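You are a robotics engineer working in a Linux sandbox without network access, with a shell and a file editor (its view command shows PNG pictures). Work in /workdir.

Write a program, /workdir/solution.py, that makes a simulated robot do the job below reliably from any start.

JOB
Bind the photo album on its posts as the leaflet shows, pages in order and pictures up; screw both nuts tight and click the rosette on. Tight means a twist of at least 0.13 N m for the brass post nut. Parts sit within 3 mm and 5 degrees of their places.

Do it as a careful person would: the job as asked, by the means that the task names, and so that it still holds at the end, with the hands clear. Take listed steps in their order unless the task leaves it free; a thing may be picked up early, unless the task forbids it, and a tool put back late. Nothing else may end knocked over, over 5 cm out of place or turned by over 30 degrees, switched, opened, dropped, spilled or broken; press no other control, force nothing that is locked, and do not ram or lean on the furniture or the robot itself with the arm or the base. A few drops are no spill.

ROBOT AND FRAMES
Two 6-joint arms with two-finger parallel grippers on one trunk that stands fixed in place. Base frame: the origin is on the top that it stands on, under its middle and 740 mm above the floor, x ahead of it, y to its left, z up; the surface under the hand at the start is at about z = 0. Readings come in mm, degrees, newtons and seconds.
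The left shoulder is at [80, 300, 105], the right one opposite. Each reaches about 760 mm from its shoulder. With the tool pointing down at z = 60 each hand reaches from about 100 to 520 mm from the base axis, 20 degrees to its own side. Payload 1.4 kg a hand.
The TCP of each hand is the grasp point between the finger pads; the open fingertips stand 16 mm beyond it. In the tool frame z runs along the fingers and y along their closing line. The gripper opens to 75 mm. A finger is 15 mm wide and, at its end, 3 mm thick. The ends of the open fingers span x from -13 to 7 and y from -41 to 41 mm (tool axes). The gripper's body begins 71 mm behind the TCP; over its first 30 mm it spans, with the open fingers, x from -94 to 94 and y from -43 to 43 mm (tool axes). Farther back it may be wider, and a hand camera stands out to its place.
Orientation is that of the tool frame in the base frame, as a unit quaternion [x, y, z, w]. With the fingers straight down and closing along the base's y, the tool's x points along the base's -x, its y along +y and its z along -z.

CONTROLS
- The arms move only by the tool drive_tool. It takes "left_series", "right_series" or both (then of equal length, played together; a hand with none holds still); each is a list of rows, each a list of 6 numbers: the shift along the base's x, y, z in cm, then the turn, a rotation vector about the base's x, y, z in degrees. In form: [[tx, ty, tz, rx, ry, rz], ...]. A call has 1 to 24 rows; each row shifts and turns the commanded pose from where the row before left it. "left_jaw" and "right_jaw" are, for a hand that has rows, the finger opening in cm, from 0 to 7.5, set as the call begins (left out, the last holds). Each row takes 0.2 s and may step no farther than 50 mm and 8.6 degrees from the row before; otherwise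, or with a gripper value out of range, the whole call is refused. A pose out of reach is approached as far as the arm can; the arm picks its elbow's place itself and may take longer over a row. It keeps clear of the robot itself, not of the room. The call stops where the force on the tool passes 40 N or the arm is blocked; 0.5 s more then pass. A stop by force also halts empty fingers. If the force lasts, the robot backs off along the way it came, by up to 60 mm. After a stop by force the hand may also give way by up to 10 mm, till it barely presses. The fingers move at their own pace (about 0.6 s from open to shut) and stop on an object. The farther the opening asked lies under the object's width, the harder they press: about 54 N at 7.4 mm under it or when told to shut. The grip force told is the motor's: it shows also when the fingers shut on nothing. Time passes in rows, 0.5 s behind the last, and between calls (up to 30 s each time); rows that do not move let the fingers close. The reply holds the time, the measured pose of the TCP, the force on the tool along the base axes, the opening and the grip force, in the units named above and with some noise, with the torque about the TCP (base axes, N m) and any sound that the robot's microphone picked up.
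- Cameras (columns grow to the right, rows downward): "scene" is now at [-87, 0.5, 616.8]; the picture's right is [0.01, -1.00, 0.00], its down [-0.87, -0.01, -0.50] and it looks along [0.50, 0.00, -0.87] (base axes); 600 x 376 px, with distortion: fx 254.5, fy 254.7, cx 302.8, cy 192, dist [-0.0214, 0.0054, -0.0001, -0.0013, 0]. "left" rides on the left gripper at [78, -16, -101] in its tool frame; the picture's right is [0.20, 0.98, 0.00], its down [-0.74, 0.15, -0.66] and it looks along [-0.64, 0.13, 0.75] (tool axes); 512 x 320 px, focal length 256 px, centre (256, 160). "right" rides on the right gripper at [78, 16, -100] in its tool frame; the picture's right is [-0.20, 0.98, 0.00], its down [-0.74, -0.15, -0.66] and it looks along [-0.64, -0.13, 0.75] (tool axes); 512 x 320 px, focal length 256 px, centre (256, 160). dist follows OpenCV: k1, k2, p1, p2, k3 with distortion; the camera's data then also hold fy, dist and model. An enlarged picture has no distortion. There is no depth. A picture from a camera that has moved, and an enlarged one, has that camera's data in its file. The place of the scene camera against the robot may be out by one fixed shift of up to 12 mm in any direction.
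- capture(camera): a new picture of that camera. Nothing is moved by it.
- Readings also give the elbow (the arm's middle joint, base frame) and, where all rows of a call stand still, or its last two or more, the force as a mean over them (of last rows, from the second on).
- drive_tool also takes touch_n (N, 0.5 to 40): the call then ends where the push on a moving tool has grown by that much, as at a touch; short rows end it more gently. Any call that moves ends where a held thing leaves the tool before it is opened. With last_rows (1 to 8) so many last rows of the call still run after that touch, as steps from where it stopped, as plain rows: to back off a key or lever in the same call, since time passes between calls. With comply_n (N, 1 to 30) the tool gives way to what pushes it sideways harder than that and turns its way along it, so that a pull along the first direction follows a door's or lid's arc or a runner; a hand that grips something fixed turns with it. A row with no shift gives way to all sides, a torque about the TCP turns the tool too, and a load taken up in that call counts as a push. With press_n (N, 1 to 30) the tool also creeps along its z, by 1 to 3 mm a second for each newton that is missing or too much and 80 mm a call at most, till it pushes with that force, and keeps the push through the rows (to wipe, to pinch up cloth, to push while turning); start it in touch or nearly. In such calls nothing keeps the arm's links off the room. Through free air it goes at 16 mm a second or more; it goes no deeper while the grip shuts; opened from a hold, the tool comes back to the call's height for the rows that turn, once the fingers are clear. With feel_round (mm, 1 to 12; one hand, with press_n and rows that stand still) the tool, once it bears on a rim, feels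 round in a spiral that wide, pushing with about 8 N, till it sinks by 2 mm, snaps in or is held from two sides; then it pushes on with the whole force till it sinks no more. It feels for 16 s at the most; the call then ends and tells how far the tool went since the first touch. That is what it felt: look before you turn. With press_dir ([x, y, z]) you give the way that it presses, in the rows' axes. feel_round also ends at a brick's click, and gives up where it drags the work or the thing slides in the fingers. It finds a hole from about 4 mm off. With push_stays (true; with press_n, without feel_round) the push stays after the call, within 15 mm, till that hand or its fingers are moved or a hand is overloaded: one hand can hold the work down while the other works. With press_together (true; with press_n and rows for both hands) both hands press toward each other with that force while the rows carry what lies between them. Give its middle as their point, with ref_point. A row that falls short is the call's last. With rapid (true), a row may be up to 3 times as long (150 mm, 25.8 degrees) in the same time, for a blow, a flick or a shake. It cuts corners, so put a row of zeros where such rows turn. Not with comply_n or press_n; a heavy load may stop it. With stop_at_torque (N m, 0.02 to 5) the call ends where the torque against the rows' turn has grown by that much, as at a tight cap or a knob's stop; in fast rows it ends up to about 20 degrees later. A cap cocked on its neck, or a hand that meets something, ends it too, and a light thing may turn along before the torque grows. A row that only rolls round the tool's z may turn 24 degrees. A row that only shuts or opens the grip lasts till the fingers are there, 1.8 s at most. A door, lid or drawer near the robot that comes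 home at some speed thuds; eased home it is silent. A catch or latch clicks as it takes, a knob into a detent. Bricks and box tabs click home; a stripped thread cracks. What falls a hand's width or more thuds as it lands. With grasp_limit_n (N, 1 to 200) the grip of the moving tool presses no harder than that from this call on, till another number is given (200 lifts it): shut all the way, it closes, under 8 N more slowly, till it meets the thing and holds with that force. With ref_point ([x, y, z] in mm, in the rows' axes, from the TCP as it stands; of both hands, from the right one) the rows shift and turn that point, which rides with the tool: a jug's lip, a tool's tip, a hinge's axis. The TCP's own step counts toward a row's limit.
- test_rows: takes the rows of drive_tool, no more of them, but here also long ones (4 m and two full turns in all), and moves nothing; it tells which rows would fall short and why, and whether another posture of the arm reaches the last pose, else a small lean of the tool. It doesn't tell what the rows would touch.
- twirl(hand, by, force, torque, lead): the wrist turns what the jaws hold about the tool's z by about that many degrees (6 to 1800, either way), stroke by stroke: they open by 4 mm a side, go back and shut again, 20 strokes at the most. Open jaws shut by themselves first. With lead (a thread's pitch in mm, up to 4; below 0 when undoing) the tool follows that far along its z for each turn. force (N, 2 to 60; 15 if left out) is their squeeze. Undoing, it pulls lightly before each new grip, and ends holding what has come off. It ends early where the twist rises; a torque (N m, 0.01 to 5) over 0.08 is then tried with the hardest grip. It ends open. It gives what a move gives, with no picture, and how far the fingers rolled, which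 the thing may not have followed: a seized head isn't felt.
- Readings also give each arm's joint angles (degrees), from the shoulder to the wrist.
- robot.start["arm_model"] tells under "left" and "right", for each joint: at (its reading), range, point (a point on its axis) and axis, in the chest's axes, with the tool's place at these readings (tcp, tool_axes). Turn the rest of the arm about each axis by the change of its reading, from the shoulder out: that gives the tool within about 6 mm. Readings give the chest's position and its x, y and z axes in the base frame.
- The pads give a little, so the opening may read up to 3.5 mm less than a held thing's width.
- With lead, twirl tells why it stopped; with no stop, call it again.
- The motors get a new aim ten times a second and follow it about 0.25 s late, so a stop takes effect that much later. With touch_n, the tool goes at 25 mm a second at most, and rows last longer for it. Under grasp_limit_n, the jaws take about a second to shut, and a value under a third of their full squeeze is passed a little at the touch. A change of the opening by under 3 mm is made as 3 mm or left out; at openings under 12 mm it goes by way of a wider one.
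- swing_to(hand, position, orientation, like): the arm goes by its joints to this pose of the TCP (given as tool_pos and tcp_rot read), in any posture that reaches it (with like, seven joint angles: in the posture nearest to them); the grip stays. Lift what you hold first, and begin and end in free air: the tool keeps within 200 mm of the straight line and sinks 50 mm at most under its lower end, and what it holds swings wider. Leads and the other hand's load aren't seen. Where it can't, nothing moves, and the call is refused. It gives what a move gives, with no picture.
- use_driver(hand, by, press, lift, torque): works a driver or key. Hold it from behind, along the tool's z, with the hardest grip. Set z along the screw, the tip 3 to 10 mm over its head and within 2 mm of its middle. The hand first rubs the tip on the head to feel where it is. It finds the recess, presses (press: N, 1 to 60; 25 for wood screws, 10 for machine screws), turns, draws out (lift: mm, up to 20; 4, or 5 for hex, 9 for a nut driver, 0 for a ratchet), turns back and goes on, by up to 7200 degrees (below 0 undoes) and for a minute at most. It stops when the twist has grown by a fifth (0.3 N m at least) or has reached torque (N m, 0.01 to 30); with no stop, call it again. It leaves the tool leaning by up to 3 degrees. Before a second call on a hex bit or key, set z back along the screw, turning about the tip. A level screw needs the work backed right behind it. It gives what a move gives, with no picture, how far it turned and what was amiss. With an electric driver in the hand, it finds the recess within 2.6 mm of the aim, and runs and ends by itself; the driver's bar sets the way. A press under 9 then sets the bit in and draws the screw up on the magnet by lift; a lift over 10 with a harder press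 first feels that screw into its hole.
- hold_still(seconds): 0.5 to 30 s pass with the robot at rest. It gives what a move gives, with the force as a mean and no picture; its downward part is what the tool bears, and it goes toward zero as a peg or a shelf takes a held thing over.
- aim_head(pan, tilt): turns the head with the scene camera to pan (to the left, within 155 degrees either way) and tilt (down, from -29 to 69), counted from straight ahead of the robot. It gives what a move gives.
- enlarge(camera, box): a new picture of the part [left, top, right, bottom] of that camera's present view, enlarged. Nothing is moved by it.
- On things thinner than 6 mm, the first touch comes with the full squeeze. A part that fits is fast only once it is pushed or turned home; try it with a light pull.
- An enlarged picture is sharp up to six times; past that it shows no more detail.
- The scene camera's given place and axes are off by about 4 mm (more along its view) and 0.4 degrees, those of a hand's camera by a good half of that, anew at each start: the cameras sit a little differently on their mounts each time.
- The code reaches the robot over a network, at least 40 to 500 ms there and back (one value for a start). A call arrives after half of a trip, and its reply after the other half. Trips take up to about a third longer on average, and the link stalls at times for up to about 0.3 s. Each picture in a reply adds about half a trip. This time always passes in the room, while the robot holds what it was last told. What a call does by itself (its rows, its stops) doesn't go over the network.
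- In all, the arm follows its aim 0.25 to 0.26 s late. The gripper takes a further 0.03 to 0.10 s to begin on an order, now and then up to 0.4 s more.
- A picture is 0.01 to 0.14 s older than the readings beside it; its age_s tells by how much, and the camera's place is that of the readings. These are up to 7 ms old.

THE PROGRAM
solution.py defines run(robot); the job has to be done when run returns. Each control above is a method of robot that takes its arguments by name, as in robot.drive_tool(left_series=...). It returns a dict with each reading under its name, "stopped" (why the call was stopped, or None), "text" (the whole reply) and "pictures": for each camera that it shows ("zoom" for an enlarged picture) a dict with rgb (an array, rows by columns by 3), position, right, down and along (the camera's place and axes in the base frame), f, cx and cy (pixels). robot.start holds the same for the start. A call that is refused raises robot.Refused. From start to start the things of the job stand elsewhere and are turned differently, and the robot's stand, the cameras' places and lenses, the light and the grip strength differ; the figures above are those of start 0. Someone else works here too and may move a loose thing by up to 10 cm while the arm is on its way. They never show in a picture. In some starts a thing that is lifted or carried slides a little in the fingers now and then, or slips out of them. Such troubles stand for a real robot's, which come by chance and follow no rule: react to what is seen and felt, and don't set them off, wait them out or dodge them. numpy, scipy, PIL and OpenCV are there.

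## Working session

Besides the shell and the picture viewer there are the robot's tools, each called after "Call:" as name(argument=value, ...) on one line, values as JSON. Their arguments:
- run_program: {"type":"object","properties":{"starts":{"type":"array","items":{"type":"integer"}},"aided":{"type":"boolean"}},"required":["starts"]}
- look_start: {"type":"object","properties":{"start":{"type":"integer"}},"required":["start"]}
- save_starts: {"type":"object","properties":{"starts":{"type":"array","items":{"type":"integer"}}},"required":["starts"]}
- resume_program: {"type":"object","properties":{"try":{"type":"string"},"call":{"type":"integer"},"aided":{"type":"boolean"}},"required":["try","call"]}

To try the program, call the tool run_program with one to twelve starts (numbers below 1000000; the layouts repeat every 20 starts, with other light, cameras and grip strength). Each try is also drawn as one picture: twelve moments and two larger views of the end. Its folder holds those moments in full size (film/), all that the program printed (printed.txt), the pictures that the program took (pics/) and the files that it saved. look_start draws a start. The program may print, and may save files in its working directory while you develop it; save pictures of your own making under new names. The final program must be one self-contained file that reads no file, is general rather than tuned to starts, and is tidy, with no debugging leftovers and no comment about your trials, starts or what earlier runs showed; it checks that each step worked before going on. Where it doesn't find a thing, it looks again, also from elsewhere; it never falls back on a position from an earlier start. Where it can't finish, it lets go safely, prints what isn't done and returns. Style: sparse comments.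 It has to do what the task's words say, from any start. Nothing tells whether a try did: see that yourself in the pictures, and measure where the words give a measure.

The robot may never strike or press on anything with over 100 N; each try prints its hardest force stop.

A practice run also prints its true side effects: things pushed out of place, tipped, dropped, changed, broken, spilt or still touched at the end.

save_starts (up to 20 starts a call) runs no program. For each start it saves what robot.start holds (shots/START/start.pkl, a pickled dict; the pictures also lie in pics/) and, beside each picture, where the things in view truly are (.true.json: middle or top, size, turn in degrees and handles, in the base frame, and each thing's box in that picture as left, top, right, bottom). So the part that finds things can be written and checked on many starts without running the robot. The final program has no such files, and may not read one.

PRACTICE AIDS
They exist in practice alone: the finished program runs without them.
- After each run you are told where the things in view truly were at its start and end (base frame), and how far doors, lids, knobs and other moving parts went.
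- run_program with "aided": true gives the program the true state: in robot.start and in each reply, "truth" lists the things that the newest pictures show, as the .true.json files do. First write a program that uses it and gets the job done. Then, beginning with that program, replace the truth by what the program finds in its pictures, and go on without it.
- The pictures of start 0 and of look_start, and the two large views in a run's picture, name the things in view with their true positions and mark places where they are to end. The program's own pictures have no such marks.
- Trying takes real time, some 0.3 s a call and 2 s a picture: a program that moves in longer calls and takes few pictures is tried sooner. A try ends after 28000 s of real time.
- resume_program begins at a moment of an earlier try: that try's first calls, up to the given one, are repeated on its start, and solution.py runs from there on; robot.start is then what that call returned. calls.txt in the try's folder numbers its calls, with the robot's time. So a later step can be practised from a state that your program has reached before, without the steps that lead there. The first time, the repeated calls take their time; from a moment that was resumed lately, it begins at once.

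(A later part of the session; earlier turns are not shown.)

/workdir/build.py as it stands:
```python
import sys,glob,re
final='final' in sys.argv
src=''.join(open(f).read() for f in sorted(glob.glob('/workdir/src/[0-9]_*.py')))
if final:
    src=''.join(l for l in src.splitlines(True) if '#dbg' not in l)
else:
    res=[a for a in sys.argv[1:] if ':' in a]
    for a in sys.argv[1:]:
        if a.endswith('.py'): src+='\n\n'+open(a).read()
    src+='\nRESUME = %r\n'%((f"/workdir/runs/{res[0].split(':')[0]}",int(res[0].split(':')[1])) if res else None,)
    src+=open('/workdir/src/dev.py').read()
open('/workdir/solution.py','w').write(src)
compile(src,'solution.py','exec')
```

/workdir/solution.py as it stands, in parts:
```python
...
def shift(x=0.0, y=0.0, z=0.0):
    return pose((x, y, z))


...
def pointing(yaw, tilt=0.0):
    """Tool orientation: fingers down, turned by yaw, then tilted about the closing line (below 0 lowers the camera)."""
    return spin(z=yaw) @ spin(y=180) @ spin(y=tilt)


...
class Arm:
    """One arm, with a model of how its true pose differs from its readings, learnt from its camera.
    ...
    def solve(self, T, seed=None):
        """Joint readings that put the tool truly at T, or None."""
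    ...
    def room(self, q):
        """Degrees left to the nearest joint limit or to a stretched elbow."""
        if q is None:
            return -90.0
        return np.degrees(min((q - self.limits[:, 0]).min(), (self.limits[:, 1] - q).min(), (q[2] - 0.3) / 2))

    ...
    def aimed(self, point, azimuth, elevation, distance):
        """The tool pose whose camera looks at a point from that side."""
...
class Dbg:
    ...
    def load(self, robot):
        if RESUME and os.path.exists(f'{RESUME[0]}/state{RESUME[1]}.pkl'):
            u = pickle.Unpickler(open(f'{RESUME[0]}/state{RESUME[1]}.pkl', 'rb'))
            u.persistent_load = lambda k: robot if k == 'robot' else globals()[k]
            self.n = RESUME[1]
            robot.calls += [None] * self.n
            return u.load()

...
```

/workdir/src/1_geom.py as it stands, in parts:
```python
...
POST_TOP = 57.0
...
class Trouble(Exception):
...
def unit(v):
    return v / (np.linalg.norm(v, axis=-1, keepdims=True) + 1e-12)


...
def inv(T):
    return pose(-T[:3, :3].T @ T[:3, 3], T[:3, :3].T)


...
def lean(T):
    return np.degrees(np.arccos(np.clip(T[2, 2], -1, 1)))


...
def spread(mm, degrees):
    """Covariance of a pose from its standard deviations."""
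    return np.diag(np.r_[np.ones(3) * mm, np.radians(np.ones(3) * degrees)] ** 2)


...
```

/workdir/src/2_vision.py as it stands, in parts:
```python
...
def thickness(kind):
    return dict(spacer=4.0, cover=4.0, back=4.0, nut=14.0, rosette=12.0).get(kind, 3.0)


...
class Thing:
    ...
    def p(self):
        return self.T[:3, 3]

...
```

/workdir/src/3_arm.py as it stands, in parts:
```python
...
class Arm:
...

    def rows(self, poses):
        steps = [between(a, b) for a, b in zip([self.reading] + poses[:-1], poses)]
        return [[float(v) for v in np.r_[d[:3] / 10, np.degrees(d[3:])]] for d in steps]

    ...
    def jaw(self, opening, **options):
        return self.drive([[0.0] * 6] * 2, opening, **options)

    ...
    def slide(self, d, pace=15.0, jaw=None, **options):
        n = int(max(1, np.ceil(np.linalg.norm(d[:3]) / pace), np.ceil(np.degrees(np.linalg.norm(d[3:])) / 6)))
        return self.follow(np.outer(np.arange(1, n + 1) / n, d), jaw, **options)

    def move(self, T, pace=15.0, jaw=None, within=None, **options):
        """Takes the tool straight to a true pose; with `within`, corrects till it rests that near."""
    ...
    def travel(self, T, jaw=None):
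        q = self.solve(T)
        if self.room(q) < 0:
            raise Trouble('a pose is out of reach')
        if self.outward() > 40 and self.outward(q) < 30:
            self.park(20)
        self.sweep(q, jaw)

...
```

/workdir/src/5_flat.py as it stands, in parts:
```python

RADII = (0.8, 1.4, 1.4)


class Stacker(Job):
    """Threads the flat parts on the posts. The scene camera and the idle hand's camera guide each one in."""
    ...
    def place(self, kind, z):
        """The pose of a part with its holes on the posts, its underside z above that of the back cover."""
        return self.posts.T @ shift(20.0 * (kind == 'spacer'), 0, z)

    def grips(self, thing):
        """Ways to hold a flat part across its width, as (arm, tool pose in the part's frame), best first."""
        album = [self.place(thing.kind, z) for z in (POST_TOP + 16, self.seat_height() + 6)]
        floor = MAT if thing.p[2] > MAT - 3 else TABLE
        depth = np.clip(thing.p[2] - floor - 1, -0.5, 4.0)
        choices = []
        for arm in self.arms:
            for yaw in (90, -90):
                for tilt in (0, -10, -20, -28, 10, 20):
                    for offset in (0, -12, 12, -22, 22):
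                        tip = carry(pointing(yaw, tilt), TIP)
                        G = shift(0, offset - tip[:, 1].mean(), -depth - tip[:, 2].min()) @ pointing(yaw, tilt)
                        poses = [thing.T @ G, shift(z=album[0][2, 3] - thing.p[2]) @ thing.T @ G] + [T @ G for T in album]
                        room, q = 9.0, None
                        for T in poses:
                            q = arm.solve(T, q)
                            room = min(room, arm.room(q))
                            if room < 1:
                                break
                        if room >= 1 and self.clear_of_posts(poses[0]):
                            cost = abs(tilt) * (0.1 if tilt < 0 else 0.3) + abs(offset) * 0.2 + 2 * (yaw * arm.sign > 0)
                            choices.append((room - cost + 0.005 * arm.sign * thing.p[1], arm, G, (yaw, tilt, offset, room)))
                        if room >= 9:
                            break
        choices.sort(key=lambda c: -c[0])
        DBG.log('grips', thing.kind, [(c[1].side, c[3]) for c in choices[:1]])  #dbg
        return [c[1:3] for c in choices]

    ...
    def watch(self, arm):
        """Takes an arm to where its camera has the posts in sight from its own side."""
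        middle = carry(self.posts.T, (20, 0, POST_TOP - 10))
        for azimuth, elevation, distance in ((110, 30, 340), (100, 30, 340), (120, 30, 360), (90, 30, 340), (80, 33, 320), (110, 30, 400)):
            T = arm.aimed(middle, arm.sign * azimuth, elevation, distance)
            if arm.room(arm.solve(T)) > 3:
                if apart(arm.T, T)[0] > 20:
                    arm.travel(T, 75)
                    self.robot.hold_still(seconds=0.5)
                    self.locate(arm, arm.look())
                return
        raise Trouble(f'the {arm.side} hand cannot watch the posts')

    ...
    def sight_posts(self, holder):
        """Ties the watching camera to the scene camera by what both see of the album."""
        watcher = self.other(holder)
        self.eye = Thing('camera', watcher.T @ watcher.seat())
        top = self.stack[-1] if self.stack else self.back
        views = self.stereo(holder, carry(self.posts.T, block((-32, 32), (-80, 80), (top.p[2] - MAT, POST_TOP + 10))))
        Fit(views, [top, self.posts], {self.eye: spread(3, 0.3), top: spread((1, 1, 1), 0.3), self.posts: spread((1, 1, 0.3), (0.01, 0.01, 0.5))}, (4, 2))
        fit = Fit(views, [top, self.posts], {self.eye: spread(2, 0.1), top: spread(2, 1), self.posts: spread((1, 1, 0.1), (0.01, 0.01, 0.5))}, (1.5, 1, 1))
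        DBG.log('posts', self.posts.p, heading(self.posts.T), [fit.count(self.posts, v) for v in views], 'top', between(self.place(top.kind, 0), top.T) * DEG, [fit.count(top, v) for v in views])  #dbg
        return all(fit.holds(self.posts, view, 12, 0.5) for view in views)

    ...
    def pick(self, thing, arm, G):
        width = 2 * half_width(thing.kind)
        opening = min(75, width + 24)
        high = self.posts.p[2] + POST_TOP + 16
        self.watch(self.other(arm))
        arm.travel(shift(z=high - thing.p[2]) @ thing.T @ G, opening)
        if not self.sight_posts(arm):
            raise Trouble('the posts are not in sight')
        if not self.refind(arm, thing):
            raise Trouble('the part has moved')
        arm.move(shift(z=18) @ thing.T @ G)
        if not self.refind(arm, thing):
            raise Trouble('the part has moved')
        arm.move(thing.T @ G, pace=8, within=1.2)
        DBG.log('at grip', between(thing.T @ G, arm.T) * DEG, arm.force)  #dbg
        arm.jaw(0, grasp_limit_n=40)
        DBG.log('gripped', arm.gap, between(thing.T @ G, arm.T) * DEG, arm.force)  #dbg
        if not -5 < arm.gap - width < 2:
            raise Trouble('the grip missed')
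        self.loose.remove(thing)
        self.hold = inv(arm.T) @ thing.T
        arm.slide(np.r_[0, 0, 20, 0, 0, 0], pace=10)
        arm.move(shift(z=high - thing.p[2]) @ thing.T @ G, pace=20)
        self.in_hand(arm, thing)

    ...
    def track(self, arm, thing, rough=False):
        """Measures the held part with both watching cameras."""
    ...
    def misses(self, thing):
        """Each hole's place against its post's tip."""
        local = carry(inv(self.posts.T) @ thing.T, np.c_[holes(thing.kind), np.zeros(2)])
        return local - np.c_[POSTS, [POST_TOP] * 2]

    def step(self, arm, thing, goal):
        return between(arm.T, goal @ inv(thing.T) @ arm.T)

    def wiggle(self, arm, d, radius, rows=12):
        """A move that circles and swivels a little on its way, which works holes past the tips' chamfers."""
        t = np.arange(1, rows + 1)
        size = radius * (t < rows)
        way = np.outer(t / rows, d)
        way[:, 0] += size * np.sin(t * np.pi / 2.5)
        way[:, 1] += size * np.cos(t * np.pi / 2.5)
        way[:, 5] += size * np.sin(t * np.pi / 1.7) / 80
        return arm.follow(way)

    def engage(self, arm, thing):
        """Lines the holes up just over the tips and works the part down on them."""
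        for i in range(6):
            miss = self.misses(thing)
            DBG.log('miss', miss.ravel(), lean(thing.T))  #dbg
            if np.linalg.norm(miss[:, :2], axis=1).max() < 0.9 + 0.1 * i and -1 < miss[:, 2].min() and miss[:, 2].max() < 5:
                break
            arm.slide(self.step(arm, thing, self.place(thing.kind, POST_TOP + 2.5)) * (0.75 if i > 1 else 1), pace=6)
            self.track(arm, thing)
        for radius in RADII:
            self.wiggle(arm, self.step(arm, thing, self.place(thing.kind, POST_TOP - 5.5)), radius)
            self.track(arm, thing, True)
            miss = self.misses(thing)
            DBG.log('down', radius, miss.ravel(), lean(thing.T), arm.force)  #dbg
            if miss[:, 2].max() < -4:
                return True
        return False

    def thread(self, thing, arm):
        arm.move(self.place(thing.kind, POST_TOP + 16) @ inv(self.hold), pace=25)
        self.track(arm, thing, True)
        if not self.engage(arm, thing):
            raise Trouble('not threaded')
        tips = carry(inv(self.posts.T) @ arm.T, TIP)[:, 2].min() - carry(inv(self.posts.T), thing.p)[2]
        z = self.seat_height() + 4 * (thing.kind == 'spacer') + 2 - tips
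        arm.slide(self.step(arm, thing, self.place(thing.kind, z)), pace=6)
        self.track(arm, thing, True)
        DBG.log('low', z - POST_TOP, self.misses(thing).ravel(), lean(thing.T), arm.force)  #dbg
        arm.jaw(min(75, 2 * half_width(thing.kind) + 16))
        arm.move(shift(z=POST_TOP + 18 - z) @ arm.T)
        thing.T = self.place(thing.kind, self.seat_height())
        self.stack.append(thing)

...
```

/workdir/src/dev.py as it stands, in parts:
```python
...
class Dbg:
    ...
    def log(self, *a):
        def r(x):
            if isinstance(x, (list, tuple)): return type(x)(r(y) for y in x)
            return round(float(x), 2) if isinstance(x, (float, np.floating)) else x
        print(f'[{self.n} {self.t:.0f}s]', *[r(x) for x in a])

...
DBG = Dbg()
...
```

View /tmp/m.png

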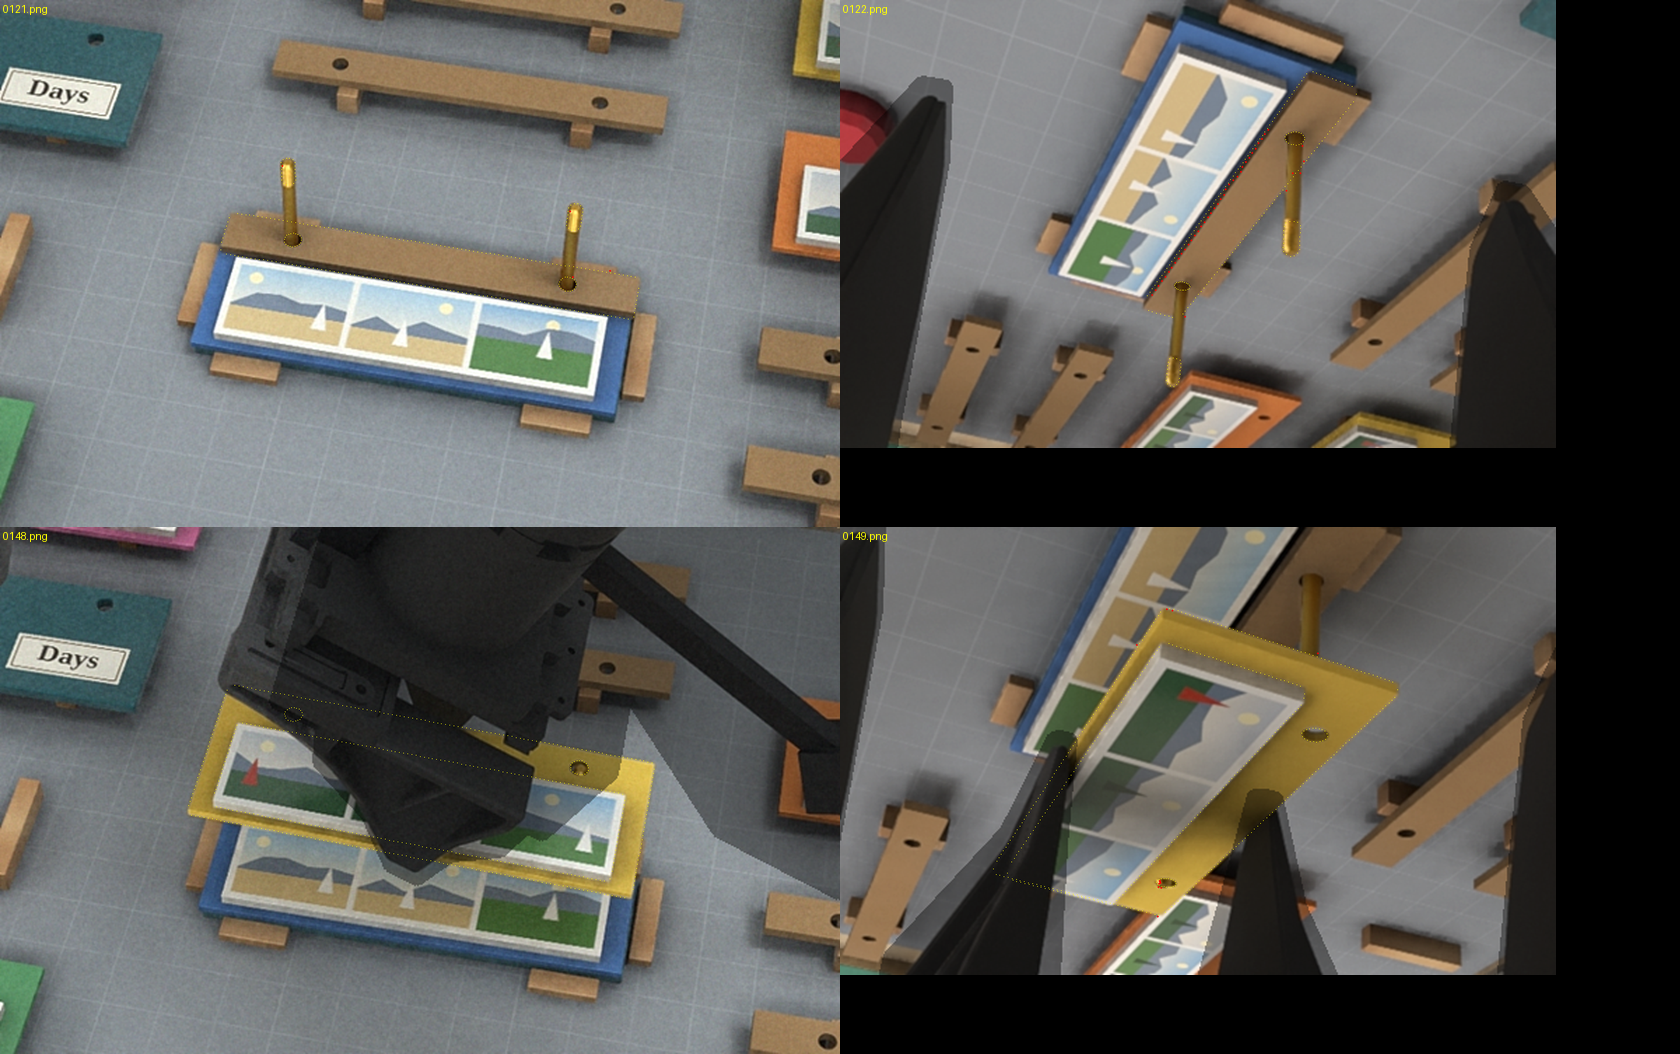

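```bash
cd /workdir && python3 - <<'E'
s=open('/workdir/src/5_flat.py').read()
a=s.index("    def wiggle(self");b=s.index("    def thread(self")
s=s[:a]+'''    def engage(self, arm, thing):
        """Lines the holes up just over the tips and lowers the part in short, measured steps."""
        landings = 0
        for i in range(16):
            miss = self.misses(thing)
            off, z = np.linalg.norm(miss[:, :2], axis=1), miss[:, 2]
            DBG.log('miss', miss.ravel(), lean(thing.T), arm.force)  #dbg
            if z.max() < -3.5:
                return True
            if off.max() < (1.0 + 0.03 * i if z.max() > -1 else 1.3) and z.max() < 4.5 and np.ptp(z) < 3:
                height, gain = min(z.mean(), 1) - 4.5, 0.6
            else:
                landings += z.min() < 0
                height, gain = 2.0, 1.0 if off.max() > 2 else 0.8
            if landings > 2:
                break
            d = self.step(arm, thing, self.place(thing.kind, POST_TOP + height))
            arm.slide(d * [gain, gain, 1, 1, 1, gain], pace=3 if abs(d[2]) < 8 else 6)
            self.track(arm, thing)
        return False

'''+s[b:]
s=s.replace("RADII = (0.8, 1.4, 1.4)\n\n\n","")
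open('/workdir/src/5_flat.py','w').write(s)
E
cat > /tmp/e3.py <<'E'
def thread(self, thing, arm):
    away = arm.T
    for k in range(8):
        arm.move(self.place(thing.kind, POST_TOP + 16) @ inv(self.hold), pace=25)
        self.track(arm, thing, True)
        DBG.log('RESULT', self.engage(arm, thing))
        arm.slide(np.r_[0, 0, 24, 0, 0, 0], pace=8)
        arm.move(away, pace=25)
        self.sight_posts(arm)
    raise Trouble('end')
Stacker.thread = thread
E
python3 build.py 012_start0:119 /tmp/e3.py
```

```text
(no output)
```

Call:
resume_program(try="012_start0", call=119)

```text
start 0: the program ran to its end; ended at 318 s after 184 calls; force stops 0; side effects: album yellow page is still touched; picture: runs/013_start0/film.png
truly, at the start (base frame, mm): blue album page middle [341.0, 282.0, 23.0], turned -90.0 degrees; brown spacer strip middle [255.0, -108.0, 21.0], turned -90.0 degrees; yellow album page middle [515.0, -108.0, 23.0], turned -90.0 degrees; brown spacer strip middle [305.0, -108.0, 21.0], turned -90.0 degrees; pink album page middle [515.0, 282.0, 23.0], turned -90.0 degrees; brown spacer strip middle [355.0, -108.0, 21.0], turned -90.0 degrees; green album page middle [254.0, 282.0, 23.0], turned -90.0 degrees; brown spacer strip middle [455.0, 87.0, 21.0], turned -90.0 degrees; orange album page middle [428.0, -108.0, 23.0], turned -90.0 degrees; brown spacer strip middle [505.0, 87.0, 21.0], turned -90.0 degrees; teal front cover middle [428.0, 282.0, 24.0], turned -90.0 degrees; brass post nut middle [187.0, 244.0, 10.0], turned -90.0 degrees; brass post nut middle [143.0, 143.0, 7.0], turned 139.0 degrees; red rosette stud middle [239.0, 66.0, 15.0], turned -153.0 degrees; letter e block middle [418.0,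 -282.0, 21.0], turned -93.0 degrees; heart block middle [344.0, -282.0, 21.0], turned -89.0 degrees
truly, at the end (base frame, mm): blue album page middle [349.0, 87.0, 18.0], turned -90.0 degrees; brown spacer strip middle [369.0, 86.0, 19.0], turned -90.0 degrees; yellow album page middle [509.0, -110.0, 86.0], turned -90.0 degrees; brown spacer strip middle [305.0, -108.0, 21.0], turned -90.0 degrees; pink album page middle [515.0, 282.0, 23.0], turned -90.0 degrees; brown spacer strip middle [355.0, -108.0, 21.0], turned -90.0 degrees; green album page middle [254.0, 282.0, 23.0], turned -90.0 degrees; brown spacer strip middle [455.0, 87.0, 21.0], turned -90.0 degrees; orange album page middle [428.0, -108.0, 23.0], turned -90.0 degrees; brown spacer strip middle [505.0, 87.0, 21.0], turned -90.0 degrees; teal front cover middle [428.0, 282.0, 24.0], turned -90.0 degrees; brass post nut middle [187.0, 244.0, 10.0], turned -90.0 degrees; brass post nut middle [143.0, 143.0, 7.0], turned 139.0 degrees; red rosette stud middle [239.0, 66.0, 15.0], turned -153.0 degrees; letter e block middle [418.0, -282.0, 21.0], turned -93.0 degrees; red ribbon spool middle [254.0, 439.0, 32.0], turned 0.0 degrees
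d
    self.thread(thing, arm)
    ~~~~~~~~~~~^^^^^^^^^^^^
  File "solution.py", line 1026, in thread
    raise Trouble('end')
<run_path>.Trouble: end
 real 199s
```

```bash
cd /workdir && grep -E '\] miss|RESULT|Trouble|reply|posts \[.*top' runs/013_start0/log.txt | cut -c1-90
```

```text
[122 156s] posts [359.33  91.18   8.28] -0.03 [(28, 0.97), (32, 1.0)] top [-0.11 -0.46  9.
[133 169s] miss [ 1.69  2.41 15.07  0.6   2.4  14.89] 0.11 [-5.  -4.2 -0.7]
[136 171s] miss [ 0.13 -0.43  0.45  0.05 -0.43 -0.17] 0.38 [4.5 4.1 0.4]
[139 173s] miss [-0.15 -0.27 -2.23  0.03 -0.27 -2.67] 0.26 [2.1 3.1 1.1]
[142 175s] miss [-0.7  -0.72 -9.13 -0.63 -0.73 -8.79] 0.33 [3.3 2.4 0.8]
[142 175s] RESULT True
[146 180s] posts [359.33  91.14   8.22] -0.03 [(28, 0.97), (32, 1.0)] top [-0.14 -0.48  9.
[149 184s] miss [-1.6  -0.37 14.54 -2.76 -0.38 15.15] 0.7 [-3.3 -5.4 -1.1]
[152 186s] miss [2.55 0.87 3.88 3.   0.87 4.08] 0.32 [1.8 1.1 1.2]
[155 188s] miss [ 1.44 -0.31  0.04  1.94 -0.31 -0.13] 0.11 [1.8 1.9 0.2]
[158 190s] miss [ 0.13 -0.31  1.67  0.41 -0.31  1.55] 0.1 [ 3.2  2.8 -0.1]
[161 192s] miss [-0.54 -0.48 -0.76 -0.29 -0.48 -1.02] 0.26 [1.9 1.9 1.1]
[164 194s] miss [-0.74 -0.15 -7.58 -0.63 -0.15 -7.96] 0.32 [3.7 1.4 0. ]
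[164 194s] RESULT True
[168 200s] posts [359.36  91.14   8.16] 0.01 [(28, 0.97), (32, 1.0)] top [-0.18 -0.5   9.5
[171 204s] miss [-1.83  1.01 17.5  -2.98  1.   18.44] 0.72 [-3.6 -5.1 -1.8]
[174 206s] miss [ 2.2   1.1  -0.14  2.01  1.1  -0.02] 0.33 [2.8 3.2 3.5]
[177 208s] miss [1.64 0.8  1.68 1.9  0.8  1.71] 0.32 [-2.5 -1.7 -1.6]
[180 210s] miss [-0.16 -0.87  1.22  0.2  -0.87  0.88] 0.22 [-1.9 -2.5 -2.2]
[183 212s] miss [-0.44 -0.89 -2.05 -0.06 -0.89 -2.39] 0.31 [-0.3 -1.  -0.7]
[186 214s] miss [-0.76 -1.26 -9.6  -0.45 -1.26 -9.63] 0.19 [4.  3.5 0.5]
[186 214s] RESULT True
[190 220s] posts [359.51  90.71   8.13] -0.09 [(28, 0.97), (32, 1.0)] top [-0.25 -0.43  9.
[193 223s] miss [-0.76 -1.53 15.61 -2.54 -1.56 16.74] 0.66 [-1.3 -0.1  0.3]
[196 226s] miss [1.39 1.24 2.8  1.81 1.23 2.45] 0.29 [ 0.5 -0.8  0.8]
[199 228s] miss [-0.79  0.37 -2.06 -0.39  0.37 -2.89] 0.48 [ 0.3 -1.  -1.2]
[202 230s] miss [-0.85  1.02 -6.37 -0.56  1.02 -6.65] 0.16 [3.4 3.  0.1]
[202 230s] RESULT True
[206 235s] posts [359.42  91.02   8.08] -0.08 [(28, 0.97), (32, 1.0)] top [-0.5  -0.41  9.
[209 239s] miss [-3.13  0.97 18.08 -3.98  0.97 18.87] 0.45 [-3.  -3.8 -1.5]
[212 241s] miss [0.96 0.98 0.93 1.   0.98 0.88] 0.05 [-2.8 -2.9 -0.3]
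[215 243s] miss [1.66 0.79 1.19 1.77 0.79 1.25] 0.26 [-0.5  0.1 -1. ]
[218 245s] miss [1.38 0.4  1.58 1.49 0.4  1.55] 0.15 [2.8 3.4 0.1]
[221 247s] miss [ 0.3  -0.89  1.2   0.45 -0.89  0.84] 0.22 [3.8 4.6 0.7]
[224 249s] miss [-0.47 -0.74 -1.78 -0.44 -0.74 -1.79] 0.24 [1.2 2.2 0.6]
[227 251s] miss [-0.74 -1.06 -7.06 -0.76 -1.06 -7.08] 0.21 [2.  3.  0.5]
[227 251s] RESULT True
[231 256s] posts [359.59  90.64   8.04] -0.11 [(27, 0.93), (32, 1.0)] top [-0.57 -0.44  9.
[234 260s] miss [-2.87  1.19 17.07 -4.12  1.18 17.97] 0.58 [-2.  -1.5 -0.6]
[237 262s] miss [2.15 0.41 0.55 2.07 0.41 0.75] 0.13 [-3.3 -3.6 -2.1]
[240 264s] miss [ 1.85 -0.01 -0.05  1.87 -0.01  0.06] 0.25 [3.4 3.2 2.2]
[243 266s] miss [ 0.52 -1.1   0.86  1.1  -1.1   0.22] 0.38 [-0.4 -0.4 -1.5]
[246 268s] miss [-0.57 -1.49  2.13 -0.09 -1.49  1.95] 0.16 [1.9 2.2 0. ]
[249 270s] miss [0.15 0.3  4.09 0.48 0.3  4.59] 0.45 [-1.6 -2.7 -1.6]
[252 272s] miss [0.09 0.78 3.69 0.07 0.78 3.97] 0.22 [-2.6 -3.4 -0.5]
[255 274s] miss [-0.8  -0.28 -1.41 -0.76 -0.28 -1.88] 0.56 [-0.2  0.5  0.6]
[258 276s] miss [-0.55 -0.52 -8.32 -0.43 -0.52 -9.15] 0.51 [3.5 3.6 0.9]
[258 276s] RESULT True
[262 281s] posts [359.6   90.76   8.01] -0.11 [(28, 0.97), (32, 1.0)] top [-0.53 -0.45  9.
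[265 285s] miss [-1.81  0.32 15.59 -3.64  0.3  16.66] 0.64 [-2.6 -3.4 -1.1]
[268 287s] miss [0.98 1.3  2.91 0.41 1.3  2.93] 0.21 [ 0.5 -0.2  0.5]
[271 289s] miss [ 0.01 -1.   -1.43  0.82 -1.   -1.62] 0.38 [-1.3 -2.7 -1.2]
[274 291s] miss [ 0.15 -0.97 -6.12  0.93 -0.97 -6.29] 0.34 [2.9 3.5 0.8]
[274 291s] RESULT True
[278 296s] posts [359.94  90.64   8.  ] -0.27 [(28, 0.97), (32, 1.0)] top [-0.66 -0.42  9.
[281 300s] miss [-3.86  1.5  17.78 -5.08  1.49 18.74] 0.55 [-4.1 -3.7 -1.8]
[284 302s] miss [ 1.46 -0.18  1.33  1.32 -0.18  1.34] 0.01 [2.1 1.5 0.5]
[287 304s] miss [ 1.54 -0.29  1.25  1.42 -0.29  1.23] 0.09 [-2.5 -2.8 -1.4]
[290 306s] miss [ 1.7  -1.17  0.25  2.4  -1.17 -0.  ] 0.17 [3.3 3.1 0. ]
[293 308s] miss [0.87 0.28 5.46 1.17 0.28 5.36] 0.28 [-3.1 -4.1 -2.4]
[296 310s] miss [-0.85 -0.09 -2.13 -0.78 -0.09 -2.65] 0.31 [3.7 4.2 0.3]
[299 312s] miss [-0.4   0.58 -4.7  -0.32  0.58 -4.95] 0.28 [0.2 1.  0.7]
[299 312s] RESULT True
[303 317s] posts [359.88  90.79   7.98] -0.31 [(28, 0.97), (32, 1.0)] top [-0.55 -0.42  9.
    raise Trouble('end')
<run_path>.Trouble: end
```

```bash
cd /workdir && sed -i 's/^POST_TOP = .*/POST_TOP = 56.0/' src/1_geom.py && sed -i 's/back=4.0/back=5.0/' src/2_vision.py && python3 - <<'E'
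s=open('/workdir/src/5_flat.py').read()
s=s.replace("self.posts: spread((1, 1, 0.3), (0.01, 0.01, 0.5))","self.posts: spread((1, 1, 0.005), (0.005, 0.005, 0.5))").replace("self.posts: spread((1, 1, 0.1), (0.01, 0.01, 0.5))","self.posts: spread((1, 1, 0.005), (0.005, 0.005, 0.5))")
open('/workdir/src/5_flat.py','w').write(s)
E
python3 build.py
```

```text
(no output)
```

Call:
run_program(starts=[0,14])

```text
start 0: the program ran to its end; ended at 225 s after 202 calls; force stops 0; side effects: none; picture: runs/014_start0/film.png
truly, at the start (base frame, mm): blue album page middle [341.0, 282.0, 23.0], turned -90.0 degrees; brown spacer strip middle [255.0, -108.0, 21.0], turned -90.0 degrees; yellow album page middle [515.0, -108.0, 23.0], turned -90.0 degrees; brown spacer strip middle [305.0, -108.0, 21.0], turned -90.0 degrees; pink album page middle [515.0, 282.0, 23.0], turned -90.0 degrees; brown spacer strip middle [355.0, -108.0, 21.0], turned -90.0 degrees; green album page middle [254.0, 282.0, 23.0], turned -90.0 degrees; brown spacer strip middle [455.0, 87.0, 21.0], turned -90.0 degrees; orange album page middle [428.0, -108.0, 23.0], turned -90.0 degrees; brown spacer strip middle [505.0, 87.0, 21.0], turned -90.0 degrees; teal front cover middle [428.0, 282.0, 24.0], turned -90.0 degrees; brass post nut middle [187.0, 244.0, 10.0], turned -90.0 degrees; brass post nut middle [143.0, 143.0, 7.0], turned 139.0 degrees; red rosette stud middle [239.0, 66.0, 15.0], turned -153.0 degrees; letter e block middle [418.0, -282.0, 21.0], turned -93.0 degrees; heart block middle [344.0, -282.0, 21.0], turned -89.0 degrees
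truly, at the end (base frame, mm): blue album page middle [349.0, 87.0, 18.0], turned -90.0 degrees; brown spacer strip middle [369.0, 86.0, 19.0], turned -90.0 degrees; yellow album page middle [349.0, 87.0, 25.0], turned -90.0 degrees; brown spacer strip middle [370.0, 86.0, 26.0], turned -90.0 degrees; pink album page middle [515.0, 282.0, 23.0], turned -90.0 degrees; brown spacer strip middle [355.0, -108.0, 21.0], turned -90.0 degrees; green album page middle [254.0, 282.0, 23.0], turned -90.0 degrees; brown spacer strip middle [455.0, 87.0, 21.0], turned -90.0 degrees; orange album page middle [428.0, -108.0, 23.0], turned -90.0 degrees; brown spacer strip middle [505.0, 87.0, 21.0], turned -90.0 degrees; teal front cover middle [428.0, 282.0, 24.0], turned -90.0 degrees; brass post nut middle [187.0, 244.0, 10.0], turned -90.0 degrees; brass post nut middle [143.0, 143.0, 7.0], turned 139.0 degrees; red rosette stud middle [239.0, 66.0, 15.0], turned -153.0 degrees; teal back cover middle [350.0, 87.0, 37.0], turned -90.0 degrees; grey project board middle [380.0, 87.0, 10.0], turned -90.0 degrees

    ~~~~~~~~^^^^^^^^^^^^^^^^^^^^^^^^^^
  File "solution.py", line 998, in add
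    raise Trouble('no way to grip')
<run_path>.Trouble: no way to grip
 real 227s

start 14: the program ran to its end; ended at 89 s after 79 calls; force stops 0; side effects: none; picture: runs/014_start14/film.png
truly, at the start (base frame, mm): blue album page middle [341.0, 332.0, 23.0], turned -90.0 degrees; brown spacer strip middle [255.0, -58.0, 21.0], turned -90.0 degrees; yellow album page middle [515.0, -58.0, 23.0], turned -90.0 degrees; brown spacer strip middle [305.0, -58.0, 21.0], turned -90.0 degrees; pink album page middle [515.0, 332.0, 23.0], turned -90.0 degrees; brown spacer strip middle [355.0, -58.0, 21.0], turned -90.0 degrees; green album page middle [254.0, 332.0, 23.0], turned -90.0 degrees; brown spacer strip middle [455.0, 137.0, 21.0], turned -90.0 degrees; orange album page middle [428.0, -58.0, 23.0], turned -90.0 degrees; brown spacer strip middle [505.0, 137.0, 21.0], turned -90.0 degrees; teal front cover middle [428.0, 332.0, 24.0], turned -90.0 degrees; brass post nut middle [168.0, 292.0, 7.0], turned 41.0 degrees; brass post nut middle [250.0, 234.0, 16.0], turned -1.0 degrees; red rosette stud middle [115.0, 108.0, 6.0], turned 70.0 degrees; letter w block middle [418.0, -307.0, 21.0], turned -91.0 degrees; letter t block middle [344.0, -307.0, 21.0], turned -87.0 degrees
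truly, at the end (base frame, mm): blue album page middle [350.0, 137.0, 18.0], turned -90.0 degrees; brown spacer strip middle [255.0, -58.0, 21.0], turned -90.0 degrees; yellow album page middle [515.0, -58.0, 23.0], turned -90.0 degrees; brown spacer strip middle [305.0, -58.0, 21.0], turned -90.0 degrees; pink album page middle [515.0, 332.0, 23.0], turned -90.0 degrees; brown spacer strip middle [355.0, -58.0, 21.0], turned -90.0 degrees; green album page middle [254.0, 332.0, 23.0], turned -90.0 degrees; brown spacer strip middle [455.0, 137.0, 21.0], turned -90.0 degrees; orange album page middle [428.0, -58.0, 23.0], turned -90.0 degrees; brown spacer strip middle [505.0, 137.0, 21.0], turned -90.0 degrees; teal front cover middle [428.0, 332.0, 24.0], turned -90.0 degrees; brass post nut middle [168.0, 292.0, 7.0], turned 41.0 degrees; brass post nut middle [250.0, 234.0, 16.0], turned -1.0 degrees; red rosette stud middle [115.0, 108.0, 6.0], turned 70.0 degrees; teal back cover middle [351.0, 137.0, 37.0], turned -90.0 degrees; grey project board middle [380.0, 137.0, 10.0], turned -90.0 degrees
ne 645, in sweep
    raise Trouble(f'the {self.side} arm does not get where it should')
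<run_path>.Trouble: the left arm does not get where it should
 real 68s
```

```bash
cd /workdir && ls runs | tail -2; for r in runs/01[45]_*; do grep -E 'grips|\] low|Trouble|reply|posts \[.*top' $r/log.txt | cut -c1-170; done
```

```text
014_start0
014_start14
[45 71s] grips blue [('left', (-90, 0, 0, 9.0))]
[51 79s] posts [360.13  91.04   9.  ] 0.38 [(27, 0.93), (29, 0.94)] top [ 0.29  0.26 -0.18 -0.08  1.28 -0.32] [(149, 0.78), (79, 0.52)]
[87 110s] low -44.78 [ -1.48  -0.25 -42.15  -1.22  -0.25 -42.43] 0.19 [0.5 0.8 1.6]
[89 114s] grips spacer [('right', (90, -20, 0, 9.0))]
[95 120s] posts [359.64  91.33   9.  ] 0.12 [(29, 1.0), (32, 1.0)] top [-0.73 -0.53  5.54 -0.04  0.22 -0.06] [(370, 0.94), (266, 0.83)]
[117 142s] low -38.65 [  0.67  -0.23 -35.24  -0.07  -0.56 -43.26] 4.61 [3.9 4.5 0.9]
[119 147s] grips yellow [('right', (90, -28, 0, 4.95))]
[122 150s] posts [359.68  91.16   9.  ] 0.07 [(28, 0.97), (31, 0.97)] top [-0.83 -0.56  8.6  -0.03  0.19 -0.06] [(164, 0.82), (76, 0.49)]
[154 179s] low -39.96 [ -0.     0.72 -33.43  -0.11   0.37 -41.76] 4.84 [-0.9 -1.1  1.4]
[156 183s] grips spacer [('right', (90, -20, 0, 9.0))]
[159 186s] posts [359.46  91.33   9.  ] 0.1 [(27, 0.93), (32, 1.0)] top [-0.55  0.09 12.66 -0.02 -0.07 -0.11] [(382, 0.97), (275, 0.83)]
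[200 220s] low -31.22 [  0.73  -0.61 -29.91   1.09  -0.61 -29.89] 0.9 [3.6 3.7 0.9]
[202 225s] grips pink []
    raise Trouble('no way to grip')
<run_path>.Trouble: no way to grip
[44 60s] grips blue [('left', (-90, 0, 0, 9.0))]
[50 67s] posts [357.04 128.94   9.  ] -0.16 [(29, 1.0), (25, 0.81)] top [ 0.26  0.8  -0.33  0.06  1.14 -0.1 ] [(143, 0.79), (70, 0.47)]
[74 83s] low -46.8 [  1.24  -0.22 -36.15   0.51  -0.23 -35.  ] 7.75 [-1.2  0.   1.4]
[76 86s]    reply left None {'left hand out of reach, approached as far as the arm can': 'row 3 (row 3: the arm would meet the other arm; short by 13.0 mm and 0.0 degrees
[76 86s] grips spacer [('left', (-90, -10, 0, 9.0))]
[77 88s]    reply left None {'left hand out of reach, approached as far as the arm can': 'row 1 (row 1: the arm would meet the other arm; short by 19.0 mm and 1.0 degrees
[78 88s]    reply left None {'left hand out of reach, approached as far as the arm can': 'row 1 (row 1: the arm would meet the other arm; short by 19.0 mm and 1.0 degrees
[79 89s]    reply left None {'left hand out of reach, approached as far as the arm can': 'row 1 (row 1: the arm would meet the other arm; short by 19.0 mm and 1.0 degrees
    raise Trouble(f'the {self.side} arm does not get where it should')
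<run_path>.Trouble: the left arm does not get where it should
```

```bash
cd /workdir && cat > lib.py <<'E'
import pickle,numpy as np,cv2,sys
G={'__name__':'s'};exec(compile(open('/workdir/solution.py').read(),'solution.py','exec'),G)
globals().update({k:v for k,v in G.items() if not k.startswith('__')})
class R0:
    start=pickle.load(open('/workdir/shots/0/start.pkl','rb'))
    class Refused(Exception):pass
def state(run,n):
    u=pickle.Unpickler(open(f'/workdir/runs/{run}/state{n}.pkl','rb'));u.persistent_load=lambda k:R0 if k=='robot' else G[k]
    return u.load()
E
python3 - <<'E'
from lib import *
a=Arm(R0,'left');print(np.degrees(a.limits).T)
for yaw,tilt in ((-90,0),(0,0),(180,0)):
  print(yaw,tilt)
  for z in (15,32,60,95,135):
    print(z,[round(a.room(a.solve(shift(80+r,300,z)@pointing(yaw,tilt)))) for r in (80,100,130,160,200,300,350,380,400,420,440,460,480,500,520)])
for az in (120,110,100,90):
  for D in (380,420):
    print(az,D,[[round(arm.room(arm.solve(arm.aimed(np.array([370+dx,87+dy,55.]),arm.sign*az,30,D)))) for dx,dy in((0,0),(-50,50),(0,50),(0,100),(0,200))] for arm in (a,Arm(R0,'right'))])
E
grep -E "grips|^\[.*\] (pink|blue) " runs/014_start14/log.txt; python3 -c "
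import pickle
r=pickle.load(open('/workdir/runs/014_start14/rec.pkl','rb'));print([ (k,v) for k,v in r[76][2].items() if 'out of' in k])"
```

```text
[[-148.  -88.    2.  -88.    2. -118.]
 [ 173.  118.  175.   88.  178.  118.]]
-90 0
15 [21, 23, 27, 32, 38, 36, 32, 29, 26, 23, 19, 14, 7, -90, -90]
32 [22, 25, 29, 32, 34, 32, 28, 25, 22, 19, 15, 10, 2, -90, -90]
60 [15, 18, 22, 25, 27, 26, 23, 19, 17, 13, 9, 3, -90, -90, -90]
95 [7, 10, 13, 16, 19, 18, 15, 12, 9, 5, 0, -13, -90, -90, -90]
135 [-1, 1, 4, 7, 9, 9, 6, 2, -1, -7, -90, -90, -90, -90, -90]
0 0
15 [26, 29, 34, 38, 38, 33, 27, 22, 18, 13, 6, -90, -90, -90, -90]
32 [28, 30, 33, 34, 34, 29, 24, 19, 15, 10, 0, -90, -90, -90, -90]
60 [20, 23, 25, 27, 28, 23, 18, 13, 9, 2, -90, -90, -90, -90, -90]
95 [12, 14, 17, 19, 19, 16, 10, 5, -1, -90, -90, -90, -90, -90, -90]
135 [3, 5, 8, 9, 10, 7, 0, -7, -90, -90, -90, -90, -90, -90, -90]
180 0
15 [-90, -90, -90, -90, -90, -90, -90, -90, -90, -90, -90, -90, -90, -90, -90]
32 [-90, -90, -90, -90, -90, -90, -90, -90, -90, -90, -90, -90, -90, -90, -90]
60 [-90, -90, -90, -90, -90, -90, -90, -90, -90, -90, -90, -90, -90, -90, -90]
95 [-90, -90, -90, -90, -90, -90, -90, -90, -90, -90, -90, -90, -90, -90, -90]
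135 [-90, -90, -90, -90, -90, -90, -90, -90, -90, -90, -90, -90, -90, -90, -90]
120 380 [[5, -4, 1, -3, -8], [18, 20, 19, 18, 8]]
120 420 [[-3, -13, -7, -10, -15], [12, 14, 14, 15, 9]]
110 380 [[3, -5, -1, -5, -11], [15, 18, 16, 16, 6]]
110 420 [[-5, -12, -9, -12, -90], [9, 12, 11, 12, 6]]
100 380 [[-1, -6, -5, -8, -16], [10, 14, 11, 10, -4]]
100 420 [[-8, -13, -12, -15, -90], [4, 8, 6, 6, -1]]
90 380 [[-6, -8, -9, -13, -90], [3, 8, 4, 2, -90]]
90 420 [[-13, -15, -17, -90, -90], [-3, 3, -2, -2, -90]]
[17 11s] blue [349.38 324.5   19.  ] -0.33
[17 11s] pink [523.85 323.8   19.  ] -0.32
[44 60s] grips blue [('left', (-90, 0, 0, 9.0))]
[76 86s] grips spacer [('left', (-90, -10, 0, 9.0))]
[('left hand out of reach, approached as far as the arm can', 'row 3 (row 3: the arm would meet the other arm; short by 13.0 mm and 0.0 degrees)')]
```

```bash
cd /workdir && python3 - <<'E'
s=open('/workdir/src/5_flat.py').read()
s=s.replace("poses = [thing.T @ G, shift(z=album[0][2, 3] - thing.p[2]) @ thing.T @ G] + [T @ G for T in album]","poses = [T @ G for T in [thing.T, shift(z=24) @ thing.T] + album]")
s=s.replace("""        for azimuth, elevation, distance in ((110, 30, 340), (100, 30, 340), (120, 30, 360), (90, 30, 340), (80, 33, 320), (110, 30, 400)):
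            T = arm.aimed(middle, arm.sign * azimuth, elevation, distance)""","""        for azimuth, elevation, distance in ((110, 25, 400), (120, 23, 400), (125, 22, 380), (100, 25, 400), (125, 22, 350)):
            T = arm.aimed(middle, arm.sign * azimuth, elevation, distance)""")
s=s.replace("""        arm.travel(shift(z=high - thing.p[2]) @ thing.T @ G, opening)""","""        arm.travel(arm.within_reach(shift(z=high - thing.p[2]) @ thing.T @ G), opening)""")
s=s.replace("""        arm.move(shift(z=high - thing.p[2]) @ thing.T @ G, pace=20)""","""        arm.move(arm.within_reach(shift(z=high - thing.p[2]) @ thing.T @ G), pace=20)""")
a=s.index("        arm.slide(self.step(arm, thing, self.place(thing.kind, z)), pace=6)");b=s.index("        arm.jaw(min(75, 2")
s=s[:a]+'''        for _ in range(6):
            height = POST_TOP + self.misses(thing)[:, 2].mean()
            if height < z + 2:
                break
            d = self.step(arm, thing, self.place(thing.kind, max(z, height - 15)))
            arm.slide(d * [0.8, 0.8, 1, 0.7, 0.7, 0.5], pace=5)
            self.track(arm, thing, True)
            DBG.log('low', z - POST_TOP, self.misses(thing).ravel(), lean(thing.T), arm.force)  #dbg
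'''+s[b:]
open('/workdir/src/5_flat.py','w').write(s)
s=open('/workdir/src/3_arm.py').read()
s=s.replace("    def rows(self, poses):",'''    def within_reach(self, T):
        """The pose, drawn in toward the arm's foot as far as that is needed."""
        inward = unit((self.pivots[0] - T[:3, 3]) * [1, 1, 0])
        for mm in range(0, 100, 8):
            if self.room(self.solve(shift(*inward * mm) @ T)) > 2.5:
                return shift(*inward * mm) @ T
        return T

    def rows(self, poses):''')
open('/workdir/src/3_arm.py','w').write(s)
E
python3 build.py; cat > /tmp/t.py <<'E'
from lib import *
j=Stacker(R0)
for dx,dy in((0,0),(-50,50),(0,50),(0,100),(0,200)):
    j.posts=Thing('posts',shift(352+dx,87+dy,9))
    print('==',dx,dy,[[round(arm.room(arm.solve(arm.aimed(np.array([370+dx,87+dy,55.]),arm.sign*az,el,D)))) for az,el,D in ((110, 25, 400), (120, 23, 400), (125, 22, 380), (100, 25, 400), (125, 22, 350))] for arm in j.arms])
    for k,x,y in (('blue',341,282),('green',254,282),('cover',428,282),('pink',515,282),('yellow',515,-108),('orange',428,-108),('spacer',255,-108),('spacer',355,-108),('spacer',455,87),('spacer',505,87)):
        j.grips(Thing(k,shift(x+dx+2,y+dy,19)))
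E
PYTHONPATH=. python3 /tmp/t.py | sed 's/\[0 0s\] grips//' | tr '\n' ' ' | sed 's/==/\n==/g'
```

```text
Traceback (most recent call last):
  File "/tmp/t.py", line 1, in <module>
    from lib import *
  File "/workdir/lib.py", line 1, in <module>
    import pickle,numpy as np,cv2,sys
ModuleNotFoundError: No module named 'cv2'
```

```bash
cd /workdir && python3 - < /tmp/t.py | sed 's/\[0 0s\] grips//' | tr '\n' ' ' | sed 's/==/\n==/g'
```

```text
== 0 0 [[2, 5, 12, -2, 20], [20, 27, 33, 14, 37]]  blue [('left', (-90, 0, 0, 9.0))]  green [('left', (-90, 0, 0, 9.0))]  cover [('left', (-90, 0, 0, 9.0))]  pink [('left', (-90, 0, 0, 9.0))]  yellow [('right', (90, -20, 0, 9.0))]  orange [('right', (90, -20, 0, 9.0))]  spacer [('right', (90, -20, 0, 9.0))]  spacer [('right', (90, -20, 0, 9.0))]  spacer [('left', (-90, -10, 0, 9.0))]  spacer [('left', (-90, -20, 0, 9.0))] 
== -50 50 [[-7, -7, -3, -8, 5], [24, 30, 35, 19, 39]]  blue [('left', (-90, 0, 0, 9.0))]  green [('left', (-90, 0, 0, 9.0))]  cover [('left', (-90, 0, 0, 9.0))]  pink [('left', (-90, 0, 0, 9.0))]  yellow [('right', (90, -20, 0, 9.0))]  orange [('left', (-90, -10, 0, 9.0))]  spacer [('left', (-90, 0, 0, 9.0))]  spacer [('left', (-90, -10, 0, 9.0))]  spacer [('left', (-90, 0, 0, 9.0))]  spacer [('left', (-90, 0, 0, 9.0))] 
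== 0 50 [[-3, 0, 6, -6, 13], [23, 30, 36, 17, 39]]  blue [('left', (-90, 0, 0, 9.0))]  green [('left', (-90, 0, 0, 9.0))]  cover [('left', (-90, 0, 0, 9.0))]  pink [('left', (-90, 0, 0, 9.0))]  yellow [('right', (90, -28, 0, 9.0))]  orange [('left', (-90, -20, 0, 9.0))]  spacer [('left', (-90, 0, 0, 9.0))]  spacer [('left', (-90, -10, 0, 9.0))]  spacer [('left', (-90, 0, 0, 9.0))]  spacer [('left', (-90, -10, 0, 8.98))] 
== 0 100 [[-7, -4, 1, -11, 8], [25, 32, 37, 19, 39]]  blue [('left', (-90, 0, 0, 9.0))]  green [('left', (-90, 0, 0, 9.0))]  cover [('left', (-90, 0, 0, 9.0))]  pink [('left', (-90, 0, 0, 9.0))]  yellow [('right', (90, -28, -22, 6.77))]  orange [('left', (-90, -10, 0, 9.0))]  spacer [('left', (-90, 0, 0, 9.0))]  spacer [('left', (-90, 0, 0, 9.0))]  spacer [('left', (-90, 0, 0, 9.0))]  spacer [('left', (-90, -10, 0, 9.0))] 
== 0 200 [[-15, -10, -5, -90, 0], [23, 31, 31, 16, 27]]  blue [('left', (90, 0, 0, 9.0))]  green [('left', (90, 0, 0, 9.0))]  cover [('left', (-90, 0, 0, 7.31))]  pink [('left', (-90, 10, 0, 9.0))]  yellow [('left', (-90, -20, 0, 9.0))]  orange [('left', (-90, 0, 0, 9.0))]  spacer [('left', (-90, 0, 0, 9.0))]  spacer [('left', (-90, 0, 0, 9.0))]  spacer [('left', (-90, 0, 0, 9.0))]  spacer [('left', (-90, 0, 0, 9.0))] 
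```

```bash
cd /workdir && sed -i 's/(100, 25, 400), (125, 22, 350))/(125, 22, 350), (135, 21, 350), (130, 21, 320))/' src/5_flat.py && python3 build.py
```

```text
(no output)
```

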